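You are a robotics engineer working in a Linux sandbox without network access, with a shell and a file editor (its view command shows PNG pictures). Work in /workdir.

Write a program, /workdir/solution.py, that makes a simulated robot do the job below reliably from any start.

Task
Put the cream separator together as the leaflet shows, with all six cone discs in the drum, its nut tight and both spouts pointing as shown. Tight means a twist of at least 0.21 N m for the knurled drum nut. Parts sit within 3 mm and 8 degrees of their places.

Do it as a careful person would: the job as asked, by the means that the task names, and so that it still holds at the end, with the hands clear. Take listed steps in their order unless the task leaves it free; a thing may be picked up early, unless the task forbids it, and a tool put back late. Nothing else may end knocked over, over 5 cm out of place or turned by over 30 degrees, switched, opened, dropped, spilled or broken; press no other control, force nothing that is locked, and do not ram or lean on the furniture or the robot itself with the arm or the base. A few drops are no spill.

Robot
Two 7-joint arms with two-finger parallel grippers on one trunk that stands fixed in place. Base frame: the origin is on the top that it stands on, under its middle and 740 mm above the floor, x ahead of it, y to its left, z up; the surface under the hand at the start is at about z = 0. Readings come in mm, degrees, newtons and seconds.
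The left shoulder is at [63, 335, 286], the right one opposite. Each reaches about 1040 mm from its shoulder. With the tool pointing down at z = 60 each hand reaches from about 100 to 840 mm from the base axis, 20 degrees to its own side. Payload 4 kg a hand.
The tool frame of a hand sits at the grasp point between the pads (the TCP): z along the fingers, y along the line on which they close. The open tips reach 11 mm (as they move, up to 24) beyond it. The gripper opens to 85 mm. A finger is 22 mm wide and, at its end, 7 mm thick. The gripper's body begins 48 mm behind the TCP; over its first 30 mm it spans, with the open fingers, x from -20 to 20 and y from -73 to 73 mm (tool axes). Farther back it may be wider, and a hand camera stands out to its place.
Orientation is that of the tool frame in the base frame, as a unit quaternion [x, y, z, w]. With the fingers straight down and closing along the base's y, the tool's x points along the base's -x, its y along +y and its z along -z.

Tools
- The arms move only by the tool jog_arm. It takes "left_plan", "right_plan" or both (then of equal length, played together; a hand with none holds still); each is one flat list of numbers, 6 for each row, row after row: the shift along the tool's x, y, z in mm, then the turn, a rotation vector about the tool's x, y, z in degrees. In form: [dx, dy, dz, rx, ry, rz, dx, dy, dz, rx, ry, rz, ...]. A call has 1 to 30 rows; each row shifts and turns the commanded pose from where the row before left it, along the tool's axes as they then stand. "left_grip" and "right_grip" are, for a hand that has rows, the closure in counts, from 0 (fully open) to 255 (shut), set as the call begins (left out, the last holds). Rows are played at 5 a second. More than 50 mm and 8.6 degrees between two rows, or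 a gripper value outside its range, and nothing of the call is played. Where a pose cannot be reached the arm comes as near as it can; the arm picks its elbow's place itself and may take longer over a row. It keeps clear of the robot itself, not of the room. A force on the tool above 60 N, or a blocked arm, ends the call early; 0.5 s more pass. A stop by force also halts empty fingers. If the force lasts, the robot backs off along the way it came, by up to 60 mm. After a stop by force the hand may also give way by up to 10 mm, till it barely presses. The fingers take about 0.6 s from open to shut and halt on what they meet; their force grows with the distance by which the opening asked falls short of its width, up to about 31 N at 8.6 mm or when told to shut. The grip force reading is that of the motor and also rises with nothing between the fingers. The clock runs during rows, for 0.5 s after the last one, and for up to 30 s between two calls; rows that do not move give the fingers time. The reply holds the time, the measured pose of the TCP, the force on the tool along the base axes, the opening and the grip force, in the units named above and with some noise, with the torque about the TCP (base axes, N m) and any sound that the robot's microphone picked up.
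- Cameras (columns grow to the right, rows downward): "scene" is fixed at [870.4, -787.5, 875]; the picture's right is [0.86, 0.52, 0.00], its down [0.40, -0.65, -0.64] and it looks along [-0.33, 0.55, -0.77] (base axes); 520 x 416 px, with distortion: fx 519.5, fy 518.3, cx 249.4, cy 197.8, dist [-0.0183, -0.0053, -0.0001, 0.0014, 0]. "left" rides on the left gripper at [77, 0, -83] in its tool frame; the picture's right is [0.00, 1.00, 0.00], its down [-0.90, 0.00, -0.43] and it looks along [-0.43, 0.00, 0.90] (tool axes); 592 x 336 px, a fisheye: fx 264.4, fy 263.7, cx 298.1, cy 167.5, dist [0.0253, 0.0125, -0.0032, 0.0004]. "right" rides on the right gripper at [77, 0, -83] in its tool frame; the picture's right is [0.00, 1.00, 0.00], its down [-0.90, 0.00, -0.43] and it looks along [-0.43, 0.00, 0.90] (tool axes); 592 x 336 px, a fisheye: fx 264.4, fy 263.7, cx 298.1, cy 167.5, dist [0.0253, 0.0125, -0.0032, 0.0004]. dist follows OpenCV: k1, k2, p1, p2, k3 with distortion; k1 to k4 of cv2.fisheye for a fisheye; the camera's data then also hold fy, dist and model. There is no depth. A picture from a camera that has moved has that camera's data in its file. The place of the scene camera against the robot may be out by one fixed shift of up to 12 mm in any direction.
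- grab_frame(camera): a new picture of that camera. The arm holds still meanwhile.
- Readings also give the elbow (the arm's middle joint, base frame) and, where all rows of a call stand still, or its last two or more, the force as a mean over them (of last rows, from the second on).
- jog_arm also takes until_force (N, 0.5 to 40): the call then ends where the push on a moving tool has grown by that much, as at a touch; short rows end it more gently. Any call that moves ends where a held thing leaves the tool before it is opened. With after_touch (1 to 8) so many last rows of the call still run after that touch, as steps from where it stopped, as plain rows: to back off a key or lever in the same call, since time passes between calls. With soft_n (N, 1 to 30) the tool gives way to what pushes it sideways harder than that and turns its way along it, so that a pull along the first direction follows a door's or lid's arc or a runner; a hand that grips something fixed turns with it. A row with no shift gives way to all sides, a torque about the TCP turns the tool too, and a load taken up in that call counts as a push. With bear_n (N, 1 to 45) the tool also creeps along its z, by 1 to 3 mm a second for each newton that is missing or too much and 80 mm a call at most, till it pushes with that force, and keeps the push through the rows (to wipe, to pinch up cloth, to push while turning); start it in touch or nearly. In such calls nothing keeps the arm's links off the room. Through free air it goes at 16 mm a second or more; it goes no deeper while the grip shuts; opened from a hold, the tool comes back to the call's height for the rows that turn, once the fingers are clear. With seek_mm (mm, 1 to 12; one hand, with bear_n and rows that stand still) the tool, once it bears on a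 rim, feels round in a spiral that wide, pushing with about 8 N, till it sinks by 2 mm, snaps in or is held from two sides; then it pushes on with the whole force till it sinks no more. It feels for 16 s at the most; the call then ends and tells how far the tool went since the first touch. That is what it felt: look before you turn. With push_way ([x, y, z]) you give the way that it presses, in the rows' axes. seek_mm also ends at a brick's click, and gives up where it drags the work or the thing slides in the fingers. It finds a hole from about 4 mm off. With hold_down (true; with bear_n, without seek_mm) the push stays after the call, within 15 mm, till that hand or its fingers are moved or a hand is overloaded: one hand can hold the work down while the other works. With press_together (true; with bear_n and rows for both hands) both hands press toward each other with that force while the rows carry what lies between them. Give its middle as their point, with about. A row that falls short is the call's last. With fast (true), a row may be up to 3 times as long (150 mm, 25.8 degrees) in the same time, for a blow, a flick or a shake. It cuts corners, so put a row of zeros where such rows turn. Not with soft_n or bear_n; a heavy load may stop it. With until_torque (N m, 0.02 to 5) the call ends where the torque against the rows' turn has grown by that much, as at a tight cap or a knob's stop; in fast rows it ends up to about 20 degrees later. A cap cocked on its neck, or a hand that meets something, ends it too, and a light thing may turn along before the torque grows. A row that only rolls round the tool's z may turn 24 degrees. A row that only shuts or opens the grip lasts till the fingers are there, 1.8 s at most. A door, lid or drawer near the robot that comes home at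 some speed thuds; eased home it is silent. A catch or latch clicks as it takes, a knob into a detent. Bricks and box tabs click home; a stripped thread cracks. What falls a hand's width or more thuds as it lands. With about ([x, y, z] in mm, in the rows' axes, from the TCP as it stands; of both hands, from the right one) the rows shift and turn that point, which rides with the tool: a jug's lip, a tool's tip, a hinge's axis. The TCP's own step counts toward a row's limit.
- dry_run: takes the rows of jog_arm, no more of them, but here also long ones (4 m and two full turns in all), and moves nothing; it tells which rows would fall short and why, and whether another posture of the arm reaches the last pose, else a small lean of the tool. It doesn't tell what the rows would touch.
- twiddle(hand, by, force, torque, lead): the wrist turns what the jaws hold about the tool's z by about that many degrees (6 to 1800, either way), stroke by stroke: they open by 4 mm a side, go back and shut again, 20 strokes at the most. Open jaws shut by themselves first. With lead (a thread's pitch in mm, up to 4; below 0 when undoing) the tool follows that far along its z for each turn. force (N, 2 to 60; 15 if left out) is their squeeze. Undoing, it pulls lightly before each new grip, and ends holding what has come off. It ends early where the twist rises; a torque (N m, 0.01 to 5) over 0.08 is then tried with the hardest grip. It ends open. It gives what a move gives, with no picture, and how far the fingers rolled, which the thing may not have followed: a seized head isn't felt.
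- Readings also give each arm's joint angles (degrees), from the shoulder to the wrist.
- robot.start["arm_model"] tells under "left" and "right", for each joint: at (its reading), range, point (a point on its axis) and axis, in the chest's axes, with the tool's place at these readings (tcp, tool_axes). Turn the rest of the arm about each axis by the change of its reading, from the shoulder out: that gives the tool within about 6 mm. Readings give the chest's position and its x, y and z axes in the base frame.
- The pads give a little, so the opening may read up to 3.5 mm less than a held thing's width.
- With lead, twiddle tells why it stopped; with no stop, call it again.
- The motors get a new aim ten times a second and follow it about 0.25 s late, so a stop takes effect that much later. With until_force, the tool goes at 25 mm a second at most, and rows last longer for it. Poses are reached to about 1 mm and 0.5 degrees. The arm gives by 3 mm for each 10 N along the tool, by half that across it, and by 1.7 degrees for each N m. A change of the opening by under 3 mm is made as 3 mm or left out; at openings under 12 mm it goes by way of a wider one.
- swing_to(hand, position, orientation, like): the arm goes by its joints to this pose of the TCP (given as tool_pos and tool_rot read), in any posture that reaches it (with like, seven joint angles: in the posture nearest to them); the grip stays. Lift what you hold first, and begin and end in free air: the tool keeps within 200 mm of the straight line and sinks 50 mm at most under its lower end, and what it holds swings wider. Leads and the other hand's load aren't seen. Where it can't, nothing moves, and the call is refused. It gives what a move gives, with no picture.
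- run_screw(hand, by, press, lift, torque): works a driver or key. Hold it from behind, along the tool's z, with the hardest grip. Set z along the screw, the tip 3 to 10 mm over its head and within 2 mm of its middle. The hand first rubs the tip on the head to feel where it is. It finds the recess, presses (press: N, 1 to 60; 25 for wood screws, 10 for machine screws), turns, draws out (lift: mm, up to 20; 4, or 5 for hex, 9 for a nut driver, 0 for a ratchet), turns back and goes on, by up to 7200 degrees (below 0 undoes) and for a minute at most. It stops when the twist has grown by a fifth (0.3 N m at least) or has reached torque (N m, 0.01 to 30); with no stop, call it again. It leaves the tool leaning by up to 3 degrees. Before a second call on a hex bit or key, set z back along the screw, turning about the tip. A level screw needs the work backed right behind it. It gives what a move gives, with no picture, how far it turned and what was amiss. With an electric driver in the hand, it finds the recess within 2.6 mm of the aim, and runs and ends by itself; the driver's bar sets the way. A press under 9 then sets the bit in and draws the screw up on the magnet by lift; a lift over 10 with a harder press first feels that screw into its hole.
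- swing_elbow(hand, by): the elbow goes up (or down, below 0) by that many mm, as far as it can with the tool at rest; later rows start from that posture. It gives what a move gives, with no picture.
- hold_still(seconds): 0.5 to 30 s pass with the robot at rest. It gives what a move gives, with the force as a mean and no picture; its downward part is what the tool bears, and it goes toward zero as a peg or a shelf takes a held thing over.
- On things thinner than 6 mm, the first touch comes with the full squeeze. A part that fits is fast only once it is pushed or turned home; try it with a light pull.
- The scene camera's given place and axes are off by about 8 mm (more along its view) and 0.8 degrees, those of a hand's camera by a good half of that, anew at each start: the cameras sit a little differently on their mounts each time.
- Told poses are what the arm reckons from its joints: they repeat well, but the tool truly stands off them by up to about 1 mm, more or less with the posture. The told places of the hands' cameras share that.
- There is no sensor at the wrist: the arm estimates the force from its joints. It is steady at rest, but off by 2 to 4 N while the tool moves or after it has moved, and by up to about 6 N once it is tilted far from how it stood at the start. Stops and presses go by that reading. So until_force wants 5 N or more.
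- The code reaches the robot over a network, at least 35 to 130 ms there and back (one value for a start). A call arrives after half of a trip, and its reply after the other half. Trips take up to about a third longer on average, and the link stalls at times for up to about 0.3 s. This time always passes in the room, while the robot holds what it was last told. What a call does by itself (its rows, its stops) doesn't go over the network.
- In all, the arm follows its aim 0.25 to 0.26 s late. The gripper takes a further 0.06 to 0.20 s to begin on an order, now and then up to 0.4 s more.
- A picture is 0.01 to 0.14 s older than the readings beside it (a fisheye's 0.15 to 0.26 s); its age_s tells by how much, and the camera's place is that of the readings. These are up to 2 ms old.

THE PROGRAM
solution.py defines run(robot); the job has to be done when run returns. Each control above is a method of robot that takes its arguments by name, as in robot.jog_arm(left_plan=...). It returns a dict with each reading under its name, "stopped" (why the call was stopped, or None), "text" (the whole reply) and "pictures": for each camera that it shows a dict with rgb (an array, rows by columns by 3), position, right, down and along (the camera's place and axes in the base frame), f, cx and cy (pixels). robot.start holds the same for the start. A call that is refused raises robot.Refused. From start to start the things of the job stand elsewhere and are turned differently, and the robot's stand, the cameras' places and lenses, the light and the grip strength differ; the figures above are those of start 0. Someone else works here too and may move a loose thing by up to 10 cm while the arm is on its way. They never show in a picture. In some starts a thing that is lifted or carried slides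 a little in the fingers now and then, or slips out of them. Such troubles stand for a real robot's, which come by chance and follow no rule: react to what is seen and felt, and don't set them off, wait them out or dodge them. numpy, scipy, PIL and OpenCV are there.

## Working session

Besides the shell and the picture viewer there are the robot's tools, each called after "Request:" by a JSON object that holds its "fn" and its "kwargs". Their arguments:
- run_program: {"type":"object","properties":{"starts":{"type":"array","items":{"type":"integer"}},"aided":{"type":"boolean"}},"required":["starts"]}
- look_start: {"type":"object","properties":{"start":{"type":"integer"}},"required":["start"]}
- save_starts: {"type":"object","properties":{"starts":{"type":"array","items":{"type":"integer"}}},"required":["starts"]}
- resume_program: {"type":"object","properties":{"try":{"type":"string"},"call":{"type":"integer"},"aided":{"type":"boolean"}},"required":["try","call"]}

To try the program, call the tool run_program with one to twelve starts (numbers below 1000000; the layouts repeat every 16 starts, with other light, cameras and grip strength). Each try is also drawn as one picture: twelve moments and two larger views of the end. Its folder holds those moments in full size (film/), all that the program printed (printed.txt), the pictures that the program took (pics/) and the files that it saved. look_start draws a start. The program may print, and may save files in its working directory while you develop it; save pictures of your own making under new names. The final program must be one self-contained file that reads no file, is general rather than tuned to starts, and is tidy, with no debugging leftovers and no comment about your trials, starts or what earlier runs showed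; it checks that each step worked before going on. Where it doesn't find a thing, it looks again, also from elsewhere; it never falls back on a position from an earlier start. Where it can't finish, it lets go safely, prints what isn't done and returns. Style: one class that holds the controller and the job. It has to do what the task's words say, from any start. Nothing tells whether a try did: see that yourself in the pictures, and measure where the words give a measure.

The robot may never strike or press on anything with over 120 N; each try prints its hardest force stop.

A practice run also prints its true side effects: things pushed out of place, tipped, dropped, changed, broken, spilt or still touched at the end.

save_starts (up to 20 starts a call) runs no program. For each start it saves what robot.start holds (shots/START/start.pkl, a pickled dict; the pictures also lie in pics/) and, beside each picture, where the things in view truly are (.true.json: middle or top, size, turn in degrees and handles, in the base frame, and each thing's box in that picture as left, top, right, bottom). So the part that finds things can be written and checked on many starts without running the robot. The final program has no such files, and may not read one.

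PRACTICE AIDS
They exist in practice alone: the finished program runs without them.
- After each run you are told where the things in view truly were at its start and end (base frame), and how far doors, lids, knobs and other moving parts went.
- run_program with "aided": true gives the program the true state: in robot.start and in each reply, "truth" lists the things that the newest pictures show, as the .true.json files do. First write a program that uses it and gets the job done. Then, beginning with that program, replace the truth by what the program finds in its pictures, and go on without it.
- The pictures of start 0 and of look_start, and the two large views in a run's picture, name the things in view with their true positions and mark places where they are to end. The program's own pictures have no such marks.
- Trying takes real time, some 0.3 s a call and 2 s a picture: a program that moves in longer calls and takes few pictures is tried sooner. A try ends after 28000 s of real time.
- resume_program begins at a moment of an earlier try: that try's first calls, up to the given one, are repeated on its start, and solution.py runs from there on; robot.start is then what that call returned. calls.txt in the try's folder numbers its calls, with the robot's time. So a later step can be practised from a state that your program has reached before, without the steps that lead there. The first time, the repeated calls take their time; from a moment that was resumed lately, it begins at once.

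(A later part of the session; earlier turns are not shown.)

```bash
cd /workdir/dev; ls -la; wc -l p*.py x_debug.py e21.py; cat build.sh
```

```text
total 572
drwxr-xr-x 3 agent agent  4096 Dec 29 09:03 .
drwxr-xr-x 8 agent agent  4096 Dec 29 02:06 ..
-rw-r--r-- 1 agent agent  4448 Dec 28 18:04 base.py
-rwxr-xr-x 1 agent agent   206 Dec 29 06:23 build.sh
-rw-r--r-- 1 agent agent  2147 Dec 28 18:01 cam.py
-rw-r--r-- 1 agent agent   977 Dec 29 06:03 drops.py
-rw-r--r-- 1 agent agent   679 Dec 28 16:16 e1.py
-rw-r--r-- 1 agent agent  1197 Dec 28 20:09 e10.py
-rw-r--r-- 1 agent agent  1094 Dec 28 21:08 e11.py
-rw-r--r-- 1 agent agent  1608 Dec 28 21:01 e12.py
-rw-r--r-- 1 agent agent   354 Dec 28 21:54 e13.py
-rw-r--r-- 1 agent agent  2045 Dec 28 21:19 e14.py
-rw-r--r-- 1 agent agent  2862 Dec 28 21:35 e15.py
-rw-r--r-- 1 agent agent   682 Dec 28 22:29 e16.py
-rw-r--r-- 1 agent agent   677 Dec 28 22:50 e17.py
-rw-r--r-- 1 agent agent  1895 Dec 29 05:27 e18.py
-rw-r--r-- 1 agent agent  2903 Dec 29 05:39 e19.py
-rw-r--r-- 1 agent agent   526 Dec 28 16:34 e2.py
-rw-r--r-- 1 agent agent   967 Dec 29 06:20 e20.py
-rw-r--r-- 1 agent agent  1685 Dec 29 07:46 e21.py
-rw-r--r-- 1 agent agent  1658 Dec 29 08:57 e22.py
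-rw-r--r-- 1 agent agent  2407 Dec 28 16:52 e3.py
-rw-r--r-- 1 agent agent  2226 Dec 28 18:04 e4.py
-rw-r--r-- 1 agent agent  1914 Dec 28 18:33 e5.py
-rw-r--r-- 1 agent agent  1051 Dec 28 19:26 e6.py
-rw-r--r-- 1 agent agent  1244 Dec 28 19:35 e7.py
-rw-r--r-- 1 agent agent   534 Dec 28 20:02 e8.py
-rw-r--r-- 1 agent agent  1396 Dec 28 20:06 e9.py
-rw-r--r-- 1 agent agent  3212 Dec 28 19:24 fitgeo.py
-rw-r--r-- 1 agent agent  1189 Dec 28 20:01 g_crank.py
-rw-r--r-- 1 agent agent  1814 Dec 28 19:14 g_drum.py
-rw-r--r-- 1 agent agent  2274 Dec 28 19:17 g_left.py
-rw-r--r-- 1 agent agent  1045 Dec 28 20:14 g_plinth.py
-rw-r--r-- 1 agent agent  1629 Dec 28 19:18 g_rest.py
-rw-r--r-- 1 agent agent  1797 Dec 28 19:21 g_stand.py
-rw-r--r-- 1 agent agent  1536 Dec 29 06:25 lab.py
-rwxr-xr-x 1 agent agent   278 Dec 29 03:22 lg.sh
-rwxr-xr-x 1 agent agent   424 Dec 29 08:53 lh.sh
-rw-r--r-- 1 agent agent  3014 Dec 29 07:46 mock.py
-rw-r--r-- 1 agent agent   942 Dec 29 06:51 mock2.py
-rw-r--r-- 1 agent agent   540 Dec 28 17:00 mont.py
-rw-r--r-- 1 agent agent   256 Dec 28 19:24 mount4_l.npy
-rw-r--r-- 1 agent agent   256 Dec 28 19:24 mount4_r.npy
-rw-r--r-- 1 agent agent 12462 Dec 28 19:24 mounts.pkl
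-rw-r--r-- 1 agent agent  3593 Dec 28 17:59 offcal.py
drwxr-xr-x 6 agent agent  4096 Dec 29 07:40 old
-rw-r--r-- 1 agent agent   401 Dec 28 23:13 ov.py
-rw-r--r-- 1 agent agent  9163 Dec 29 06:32 p1_geom.py
-rw-r--r-- 1 agent agent  4518 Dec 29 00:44 p2_shapes.py
-rw-r--r-- 1 agent agent  8300 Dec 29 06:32 p3_vision.py
-rw-r--r-- 1 agent agent 12487 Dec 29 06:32 p3b_search.py
-rw-r--r-- 1 agent agent  4195 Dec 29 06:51 p3c_fallen.py
-rw-r--r-- 1 agent agent  4737 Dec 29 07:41 p4_arm.py
-rw-r--r-- 1 agent agent 49223 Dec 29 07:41 p5_job.py
-rw-r--r-- 1 agent agent   468 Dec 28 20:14 pc.py
-rw-r--r-- 1 agent agent  1502 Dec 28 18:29 prof.py
-rw-r--r-- 1 agent agent   673 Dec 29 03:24 pt.py
-rw-r--r-- 1 agent agent  2298 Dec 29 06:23 pv.py
-rw-r--r-- 1 agent agent    59 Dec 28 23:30 r_all.py
-rw-r--r-- 1 agent agent   127 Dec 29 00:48 r_res.py
-rwxr-xr-x 1 agent agent   176 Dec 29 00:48 res.sh
-rw-r--r-- 1 agent agent   542 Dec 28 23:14 sv.py
-rw-r--r-- 1 agent agent   592 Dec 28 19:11 t1.py
-rw-r--r-- 1 agent agent   947 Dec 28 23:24 t10.py
-rw-r--r-- 1 agent agent   773 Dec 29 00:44 t11.py
-rw-r--r-- 1 agent agent  1288 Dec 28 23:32 t12.py
-rw-r--r-- 1 agent agent   976 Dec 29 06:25 t13.py
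-rw-r--r-- 1 agent agent   737 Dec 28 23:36 t14.py
-rw-r--r-- 1 agent agent   845 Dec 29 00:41 t15.py
-rw-r--r-- 1 agent agent  1186 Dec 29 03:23 t16.py
-rw-r--r-- 1 agent agent   858 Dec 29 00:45 t17.py
-rw-r--r-- 1 agent agent   646 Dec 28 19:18 t2.py
-rw-r--r-- 1 agent agent  1402 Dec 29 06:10 t20.py
-rw-r--r-- 1 agent agent   356 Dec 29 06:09 t21.py
-rw-r--r-- 1 agent agent  1504 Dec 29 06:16 t22.py
-rw-r--r-- 1 agent agent   638 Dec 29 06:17 t23.py
-rw-r--r-- 1 agent agent  2275 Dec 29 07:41 t24.py
-rw-r--r-- 1 agent agent   375 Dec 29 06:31 t25.py
-rw-r--r-- 1 agent agent  1215 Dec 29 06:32 t26.py
-rw-r--r-- 1 agent agent  1267 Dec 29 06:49 t27.py
-rw-r--r-- 1 agent agent  2543 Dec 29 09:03 t28.py
-rw-r--r-- 1 agent agent  1082 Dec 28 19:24 t3.py
-rw-r--r-- 1 agent agent  1058 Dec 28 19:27 t4.py
-rw-r--r-- 1 agent agent  1257 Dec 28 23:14 t5.py
-rw-r--r-- 1 agent agent   283 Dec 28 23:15 t6.py
-rw-r--r-- 1 agent agent   635 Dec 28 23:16 t7.py
-rw-r--r-- 1 agent agent  3009 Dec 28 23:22 t8.py
-rw-r--r-- 1 agent agent   745 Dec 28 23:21 t9.py
-rw-r--r-- 1 agent agent  3127 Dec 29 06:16 tb.py
-rw-r--r-- 1 agent agent  5406 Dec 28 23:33 world0.pkl
-rw-r--r-- 1 agent agent  5406 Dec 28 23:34 world1.pkl
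-rw-r--r-- 1 agent agent  5406 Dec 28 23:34 world11.pkl
-rw-r--r-- 1 agent agent  5406 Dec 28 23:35 world12.pkl
-rw-r--r-- 1 agent agent  5406 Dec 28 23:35 world15.pkl
-rw-r--r-- 1 agent agent  5406 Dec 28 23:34 world2.pkl
-rw-r--r-- 1 agent agent  5406 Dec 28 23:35 world3.pkl
-rw-r--r-- 1 agent agent  5406 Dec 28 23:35 world4.pkl
-rw-r--r-- 1 agent agent  5406 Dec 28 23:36 world5.pkl
-rw-r--r-- 1 agent agent  5406 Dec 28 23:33 world6.pkl
-rw-r--r-- 1 agent agent  5406 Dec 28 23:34 world7.pkl
-rw-r--r-- 1 agent agent  5406 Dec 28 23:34 world9.pkl
-rw-r--r-- 1 agent agent   846 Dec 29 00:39 wv.py
-rw-r--r-- 1 agent agent  3130 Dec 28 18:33 x_base.py
-rw-r--r-- 1 agent agent  6663 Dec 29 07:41 x_debug.py
   233 p1_geom.py
    78 p2_shapes.py
   178 p3_vision.py
   266 p3b_search.py
    85 p3c_fallen.py
   111 p4_arm.py
   945 p5_job.py
     8 pc.py
    35 prof.py
    15 pt.py
    33 pv.py
    87 x_debug.py
    27 e21.py
  2101 total
#!/bin/bash
cd /workdir/dev; cat p1_geom.py p2_shapes.py p3_vision.py p3b_search.py p3c_fallen.py p4_arm.py p5_job.py "$@" > ../solution.py; python3 -c "import ast;ast.parse(open('../solution.py').read())"
```

```bash
cd /workdir/dev; cat p1_geom.py p2_shapes.py
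```

```text
"""Assembles the cream separator from its loose parts, in the leaflet's order.

Every part is described as a few solids. The hand cameras find a part by matching the outline
of those solids to the edges in their pictures: on the table, in the hand and in its place.
Lengths are in mm, angles in degrees, poses are 4 x 4 matrices in the base frame.
"""
import functools
import itertools
from types import SimpleNamespace

import cv2
import numpy as np
from scipy.spatial.transform import Rotation

X, Y, Z = np.eye(3)


# ---------------------------------------------------------------------------------- geometry

def dot(a, b):
    return np.einsum('...i,...i->...', a, b)


def norm(v):
    return np.sqrt(dot(v, v))


def unit(v):
    return v / (norm(v)[..., None] + 1e-12)


def wrap(angle):
    return (angle + 180) % 360 - 180


def heading(angle):
    return np.array([np.cos(np.radians(angle)), np.sin(np.radians(angle)), 0.0])


def bearing(v):
    return np.degrees(np.arctan2(v[1], v[0]))


def angle_between(a, b):
    return np.degrees(np.arctan2(norm(np.cross(a, b)), np.dot(a, b)))


def shift(*offset):
    pose = np.eye(4)
    pose[:3, 3] = np.ravel(offset)
    return pose


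def turn(vector, about=(0, 0, 0)):
    """The turn by a rotation vector about a point."""
    pose = np.eye(4)
    pose[:3, :3] = Rotation.from_rotvec(np.array(vector, float), degrees=True).as_matrix()
    pose[:3, 3] = about - pose[:3, :3] @ about
    return pose


def rotation_vector(pose):
    return Rotation.from_matrix(pose[:3, :3]).as_rotvec(degrees=True)


def swing(a, b):
    """The rotation vector of the shortest turn that takes direction a to direction b."""
    normal = np.cross(a, b)
    if norm(normal) < 1e-9:
        normal = np.cross(a, X if abs(a[0]) < 0.9 else Y)
    return unit(normal) * angle_between(a, b)


def inverse(pose):
    return np.linalg.inv(pose)


def apply(pose, points):
    return np.asarray(points, float) @ pose[:3, :3].T + pose[:3, 3]


def tilt_of(pose):
    return angle_between(pose[:3, 2], Z)


def grid(*ranges):
    """All offsets within these (extent, step) ranges along x, y and z."""
    axes = [np.arange(-(extent // step), extent // step + 1) * step for extent, step in ranges]
    return np.stack(np.meshgrid(*axes), -1).reshape(-1, 3).astype(float)


def pointing_down(yaw):
    """The tool's attitude with the fingers down and the camera on the side of that bearing."""
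    return turn(Z * yaw) @ turn(X * 180)


# ---------------------------------------------------------------------------------- solids

def solid(paint, profile, core=(0, 0), at=(0, 0, 0), axis=Z):
    """A closed profile of (radius, height) points, swept round an axis or round a rectangle."""
    profile, core = np.array(profile, float), np.array(core, float)
    pose = shift(at) @ turn(swing(Z, unit(np.array(axis, float))))
    radius = profile[:, 0].max()
    per_quarter = int(np.clip(radius / 2, 2 if core.any() else 4, 16))
    spine, outward = [], []
    for quarter in range(4):
        corner, after = (core * np.sign(heading(90 * q + 45)[:2]) for q in (quarter, quarter + 1))
        straight = int(np.ceil(norm(after - corner) / 4))
        for k in range(per_quarter):
            spine.append(corner)
            outward.append(heading(90 * (quarter + k / per_quarter)))
        for k in range(straight + bool(straight)):
            spine.append(corner + (after - corner) * k / straight)
            outward.append(heading(90 * (quarter + 1)))
    spine, outward = np.pad(spine, ((0, 0), (0, 1))), np.array(outward)

    def sweep(radius_height):
        r, z = np.array(radius_height).T[:, :, None, None]
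        return r * outward + z * Z

    sides = np.roll(profile, -1, axis=0) - profile
    normals = unit(sides)[:, ::-1] * (1, -1)
    before = np.roll(normals, 1, axis=0)
    sharp = ((normals * before).sum(1) < 0.9) & (profile[:, 0] > 0)
    skin = [(start + side * (k + 0.5) / n, normal)
            for start, side, normal in zip(profile, sides, normals)
            for n in [int(np.ceil(norm(side) / 3.5))] for k in range(n)
            if start[0] + abs(side[0]) > 0]
    skin_points, skin_normals = np.array(skin).transpose(1, 0, 2)

    lid = grid((core[0], 3), (core[1], 3), (0, 1)) + Z * profile[:, 1].max()
    cloud = (spine + sweep(skin_points)).reshape(-1, 3)
    low = profile[:, 1].min() - 1
    section = np.zeros((int(4 * (np.ptp(profile[:, 1]) + 2)) + 1, int(4 * radius) + 6), np.uint8)
    cv2.fillPoly(section, [np.round((profile - (0, low)) * 4).astype(np.int32)], 1)
    section = cv2.erode(section, np.ones((5, 5), np.uint8), borderType=cv2.BORDER_REPLICATE)
    return SimpleNamespace(
        paint=paint, pose=pose, profile=profile, core=core, low=low, section=section.astype(bool),
        middle=apply(pose, Z * (low + 1 + np.ptp(profile[:, 1]) / 2)),
        size=np.hypot(radius + np.hypot(*core), np.ptp(profile[:, 1]) / 2),
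        creases=spine + sweep(profile[sharp]), along=np.cross(Z, outward),
        faces=np.array([sweep(before[sharp]), sweep(normals[sharp])]),
        evenly=np.arange(len(spine)) % np.clip(radius // profile[sharp, :1], 1, 4) == 0,
        skin=spine + sweep(skin_points), normals=sweep(skin_normals),
        uphill=sweep(skin_normals[:, ::-1] * (-1, 1)),
        cloud=np.vstack([cloud, (spine + sweep(profile)).reshape(-1, 3), lid[:len(lid) * core.any()]]))


def rod(paint, radius, low, high, **where):
    return solid(paint, [(0, low), (radius, low), (radius, high), (0, high)], **where)


def block(paint, half_x, half_y, low, high, rounding=0.8, **where):
    return rod(paint, rounding, low, high, core=(half_x - rounding, half_y - rounding), **where)


def inside(piece, points):
    """Which points, in the solid's own frame, lie within it."""
    across = np.maximum(np.abs(points[..., :2]) - piece.core, 0)
    rows = np.clip((points[..., 2] - piece.low) * 4 + 0.5, 0, len(piece.section) - 1)
    columns = np.minimum(np.hypot(across[..., 0], across[..., 1]) * 4 + 0.5,
                         piece.section.shape[1] - 1)
    return piece.section[rows.astype(int), columns.astype(int)]


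def hidden(points, eye, bodies):
    """Which points lie behind one of the bodies, each a shape and its pose, seen from the eye."""
    covered = np.zeros(len(points), bool)
    rays = unit(eye - points)
    for shape, pose in bodies:
        for piece in shape:
            offset = apply(pose, piece.middle) - points
            abreast = dot(offset, rays)
            half_chord = np.sqrt(np.maximum(piece.size ** 2 - dot(offset, offset) + abreast ** 2, 0))
            near = np.flatnonzero((half_chord > 0) & (abreast + half_chord > 1) & ~covered)
            if len(near):
                steps = np.linspace(np.maximum(abreast - half_chord, 1)[near],
                                    (abreast + half_chord)[near], int(piece.size) + 8).T
                march = points[near, None] + steps[..., None] * rays[near, None]
                covered[near] = inside(piece, apply(inverse(pose @ piece.pose), march)).any(1)
    return covered


def outline(shape, pose, eye, others=()):
    """Points and directions of the creases and silhouettes that the eye sees of a shape."""
    points, directions = [], []
    for piece in shape:
        frame = pose @ piece.pose
        local = apply(inverse(frame), eye)
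        sight = local - piece.creases
        facing = (dot(sight, piece.faces) > 0).any(0) & piece.evenly
        found = [piece.creases[facing]]
        along = [np.broadcast_to(piece.along, piece.creases.shape)[facing]]
        side = dot(local - piece.skin, piece.normals)
        ring, k = np.nonzero(side * np.roll(side, -1, axis=1) < 0)
        after = (k + 1) % side.shape[1]
        share = (side[ring, k] / (side[ring, k] - side[ring, after]))[:, None]
        found.append(piece.skin[ring, k] * (1 - share) + piece.skin[ring, after] * share)
        along.append(piece.uphill[ring, k])
        points.append(apply(frame, np.vstack(found)))
        directions.append(np.vstack(along) @ frame[:3, :3].T)
    points, directions = np.vstack(points), np.vstack(directions)
    seen = ~hidden(points, eye, [(shape, pose), *others])
    return points[seen], directions[seen]


def merged(bodies):
    """Several bodies as one shape."""
    return [SimpleNamespace(**{**vars(piece), 'pose': pose @ piece.pose, 'middle': apply(pose, piece.middle)})
            for shape, pose in bodies for piece in shape]


def skin_of(shape):
    return np.vstack([apply(piece.pose, piece.cloud) for piece in shape])


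def gap(shape, pose, other):
    """The farthest that a point of a shape lies apart between two poses."""
    points = skin_of(shape)[::20]
    return norm(apply(pose, points) - apply(other, points)).max()


def raised(pose, height):
    return shift(Z * height) @ pose


def surface(piece, pose, count):
    """About so many points on a solid's surface, with their normals."""
    frame = pose @ piece.pose
    points, normals = piece.skin.reshape(-1, 3), piece.normals.reshape(-1, 3)
    chosen = np.random.default_rng(0).permutation(len(points))[:count]
    return apply(frame, points[chosen]), normals[chosen] @ frame[:3, :3].T


# ---------------------------------------------------------------------------------- the parts

def cup(paint, height, floor=()):
    """The wall that both spouts and the float chamber share: a skirt below and a lip on top."""
    return solid(paint, [(40.3, 0), (43.7, 0), (43.7, height - 6), (39.7, height - 6),
                         (39.7, height - 1), (39.2, height - 0.4), (36.2, height - 0.4),
                         (36.2, height - 10), (40.3, height - 10), *floor])


def pipe(paint, height):
    return rod(paint, 7.9, 0, 59.5, at=(42, 0, height), axis=(1, 0, -0.18))


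SHAPES = {
    'stand': [block('red', 59.5, 74.8, 2.5, 10, rounding=24),
              solid('red', [(0, 10), (44.7, 10), (35.5, 22), (33.5, 28), (32.5, 38), (32.5, 93.6),
                            (46, 93.6), (46, 99.6), (39.6, 99.6), (39.6, 104.4), (37.5, 106.5),
                            (0, 106.5)]),
              rod('pale', 9.1, 106.5, 111.7), block('pale', 3.8, 3.8, 111.7, 123.3),
              rod('red', 16, 28, 50, at=(0, 0, 74.4), axis=X),
              block('pale', 4.3, 4.3, 50, 81.8, at=(0, 0, 74.4), axis=X)],
    'crank': [block('red', 10.5, 10.5, 0, 24.7, rounding=1.3),
              block('red', 25.6, 6.8, 17, 24.8, at=(36.2, 0, 0)),
              solid('black', [(0, 24.8), (6.6, 24.8), (10.7, 31.5), (10.7, 63.8), (6.7, 69),
                              (0, 69)], at=(54, 0, 0))],
    'drum bottom': [solid('pale', [(0, 0), (15, 0), (15, 8), (29, 8), (29, 16), (11, 18),
                                   (11, 31.5), (8, 31.5), (8, 79.7), (6, 83), (0, 83)])],
    'sealing ring': [solid('black', [(24, 0), (29, 0), (29, 4), (24, 4)])],
    'cone disc': [solid('pale', [(22, 0), (24, 0), (24, 1.8), (12.6, 16), (8.6, 16), (8.6, 13.5),
                                  (11, 13.5)])],
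    'drum hood': [solid('pale', [(26, 0), (29.1, 0), (29.1, 28.8), (15.6, 45.3), (15.6, 49.2),
                                  (8.6, 49.2), (8.6, 45), (12, 45), (26, 27)])],
    'drum nut': [solid('yellow', [(8.3, 0), (14.1, 0), (14.1, 12), (8.3, 12)])],
    'skim milk spout': [cup('blue', 68), pipe('blue', 43.6)],
    'cream spout': [cup('yellow', 42, [(40.3, 14), (17.9, 27), (17.9, 25), (40.3, 12)]),
                    pipe('yellow', 20)],
    'float chamber': [cup('pale', 42, [(40.3, 11.7), (26.9, 11.7), (26.9, 16.7), (23, 16.7),
                                        (23, 11.7), (0, 11.7), (0, 9), (40.3, 9)])],
    'float': [solid('red', [(0, 0), (19, 0), (22, 2.6), (22, 10.8), (5.7, 12.4), (5.7, 27),
                            (4.5, 28), (0, 28)])],
    'milk tank': [solid('pale', [(40.3, 0), (43.6, 0), (43.6, 8.6), (66.5, 43.5), (70.3, 53),
                                  (74, 85), (70.6, 85), (67.2, 54), (63.5, 44.5), (42.1, 11.7),
                                  (0, 11.7), (0, 9), (40.3, 9)]),
                  solid('pale', [(5.8, 11.7), (10, 11.7), (10, 29), (5.8, 29)])],
    'tap': [solid('black', [(0, 74.7), (7, 74.7), (10.8, 77.7), (10.8, 90.8), (8.8, 92.8),
                            (0, 92.8)]),
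            rod('pale', 4.7, 0, 74.7)],
    'plinth': [rod('wood', 26.2, -12, 0)],
    'holder': [rod('wood', 14.2, 0, 22)],
    'peg': [solid('wood', [(0, -11), (14, -11), (14, 0), (7.5, 0), (7.5, 23), (0, 23)])],
    'rack': [block('wood', 160, 125, 0, 10, rounding=12)],
    'tray': [block('wood', 165, 155, 0, 10, rounding=12)],
    'leaflet': [block('pale', 160, 210, -1, 0, at=(-93, 0, 131), axis=(131, 0, 93))],
}
ON_RACK = [('rack', np.eye(4)),
           *((kind, shift(-40, 0, 22)) for kind in ('plinth', 'sealing ring')),
           *((kind, shift(-120, 85, 10)) for kind in ('holder', 'tap')),
           *((kind, shift(x, y, 21)) for x in (40, 120) for y in (85, 0, -85)
             for kind in ('peg', 'cone disc'))]
SHAPES['full rack'] = merged((SHAPES[kind], pose) for kind, pose in ON_RACK)
BOARDS, POSTS = ('rack', 'tray'), ('plinth', 'holder', 'peg')
FIXTURES = ('stand', 'full rack', 'tray', 'leaflet')


def tip_reach(opening):
    """How far the fingertips stand beyond the tool's centre point at this opening."""
    return np.sqrt(57.15 ** 2 - (opening / 2 - 5) ** 2) - 32.5


PAD = block('black', 11, 3.35, -36.4, 0, rounding=0.3)
KNUCKLE = block('black', 20, 18, -70, -27)


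def fingers(tool, opening, piece=PAD):
    """Both pads, or both knuckles, as bodies."""
    aside = opening / 2 + piece.core[1] + piece.profile[1, 0] + (0.3 if piece is PAD else 2)
    return [([piece], tool @ shift(0, side * aside, tip_reach(opening))) for side in (-1, 1)]
```

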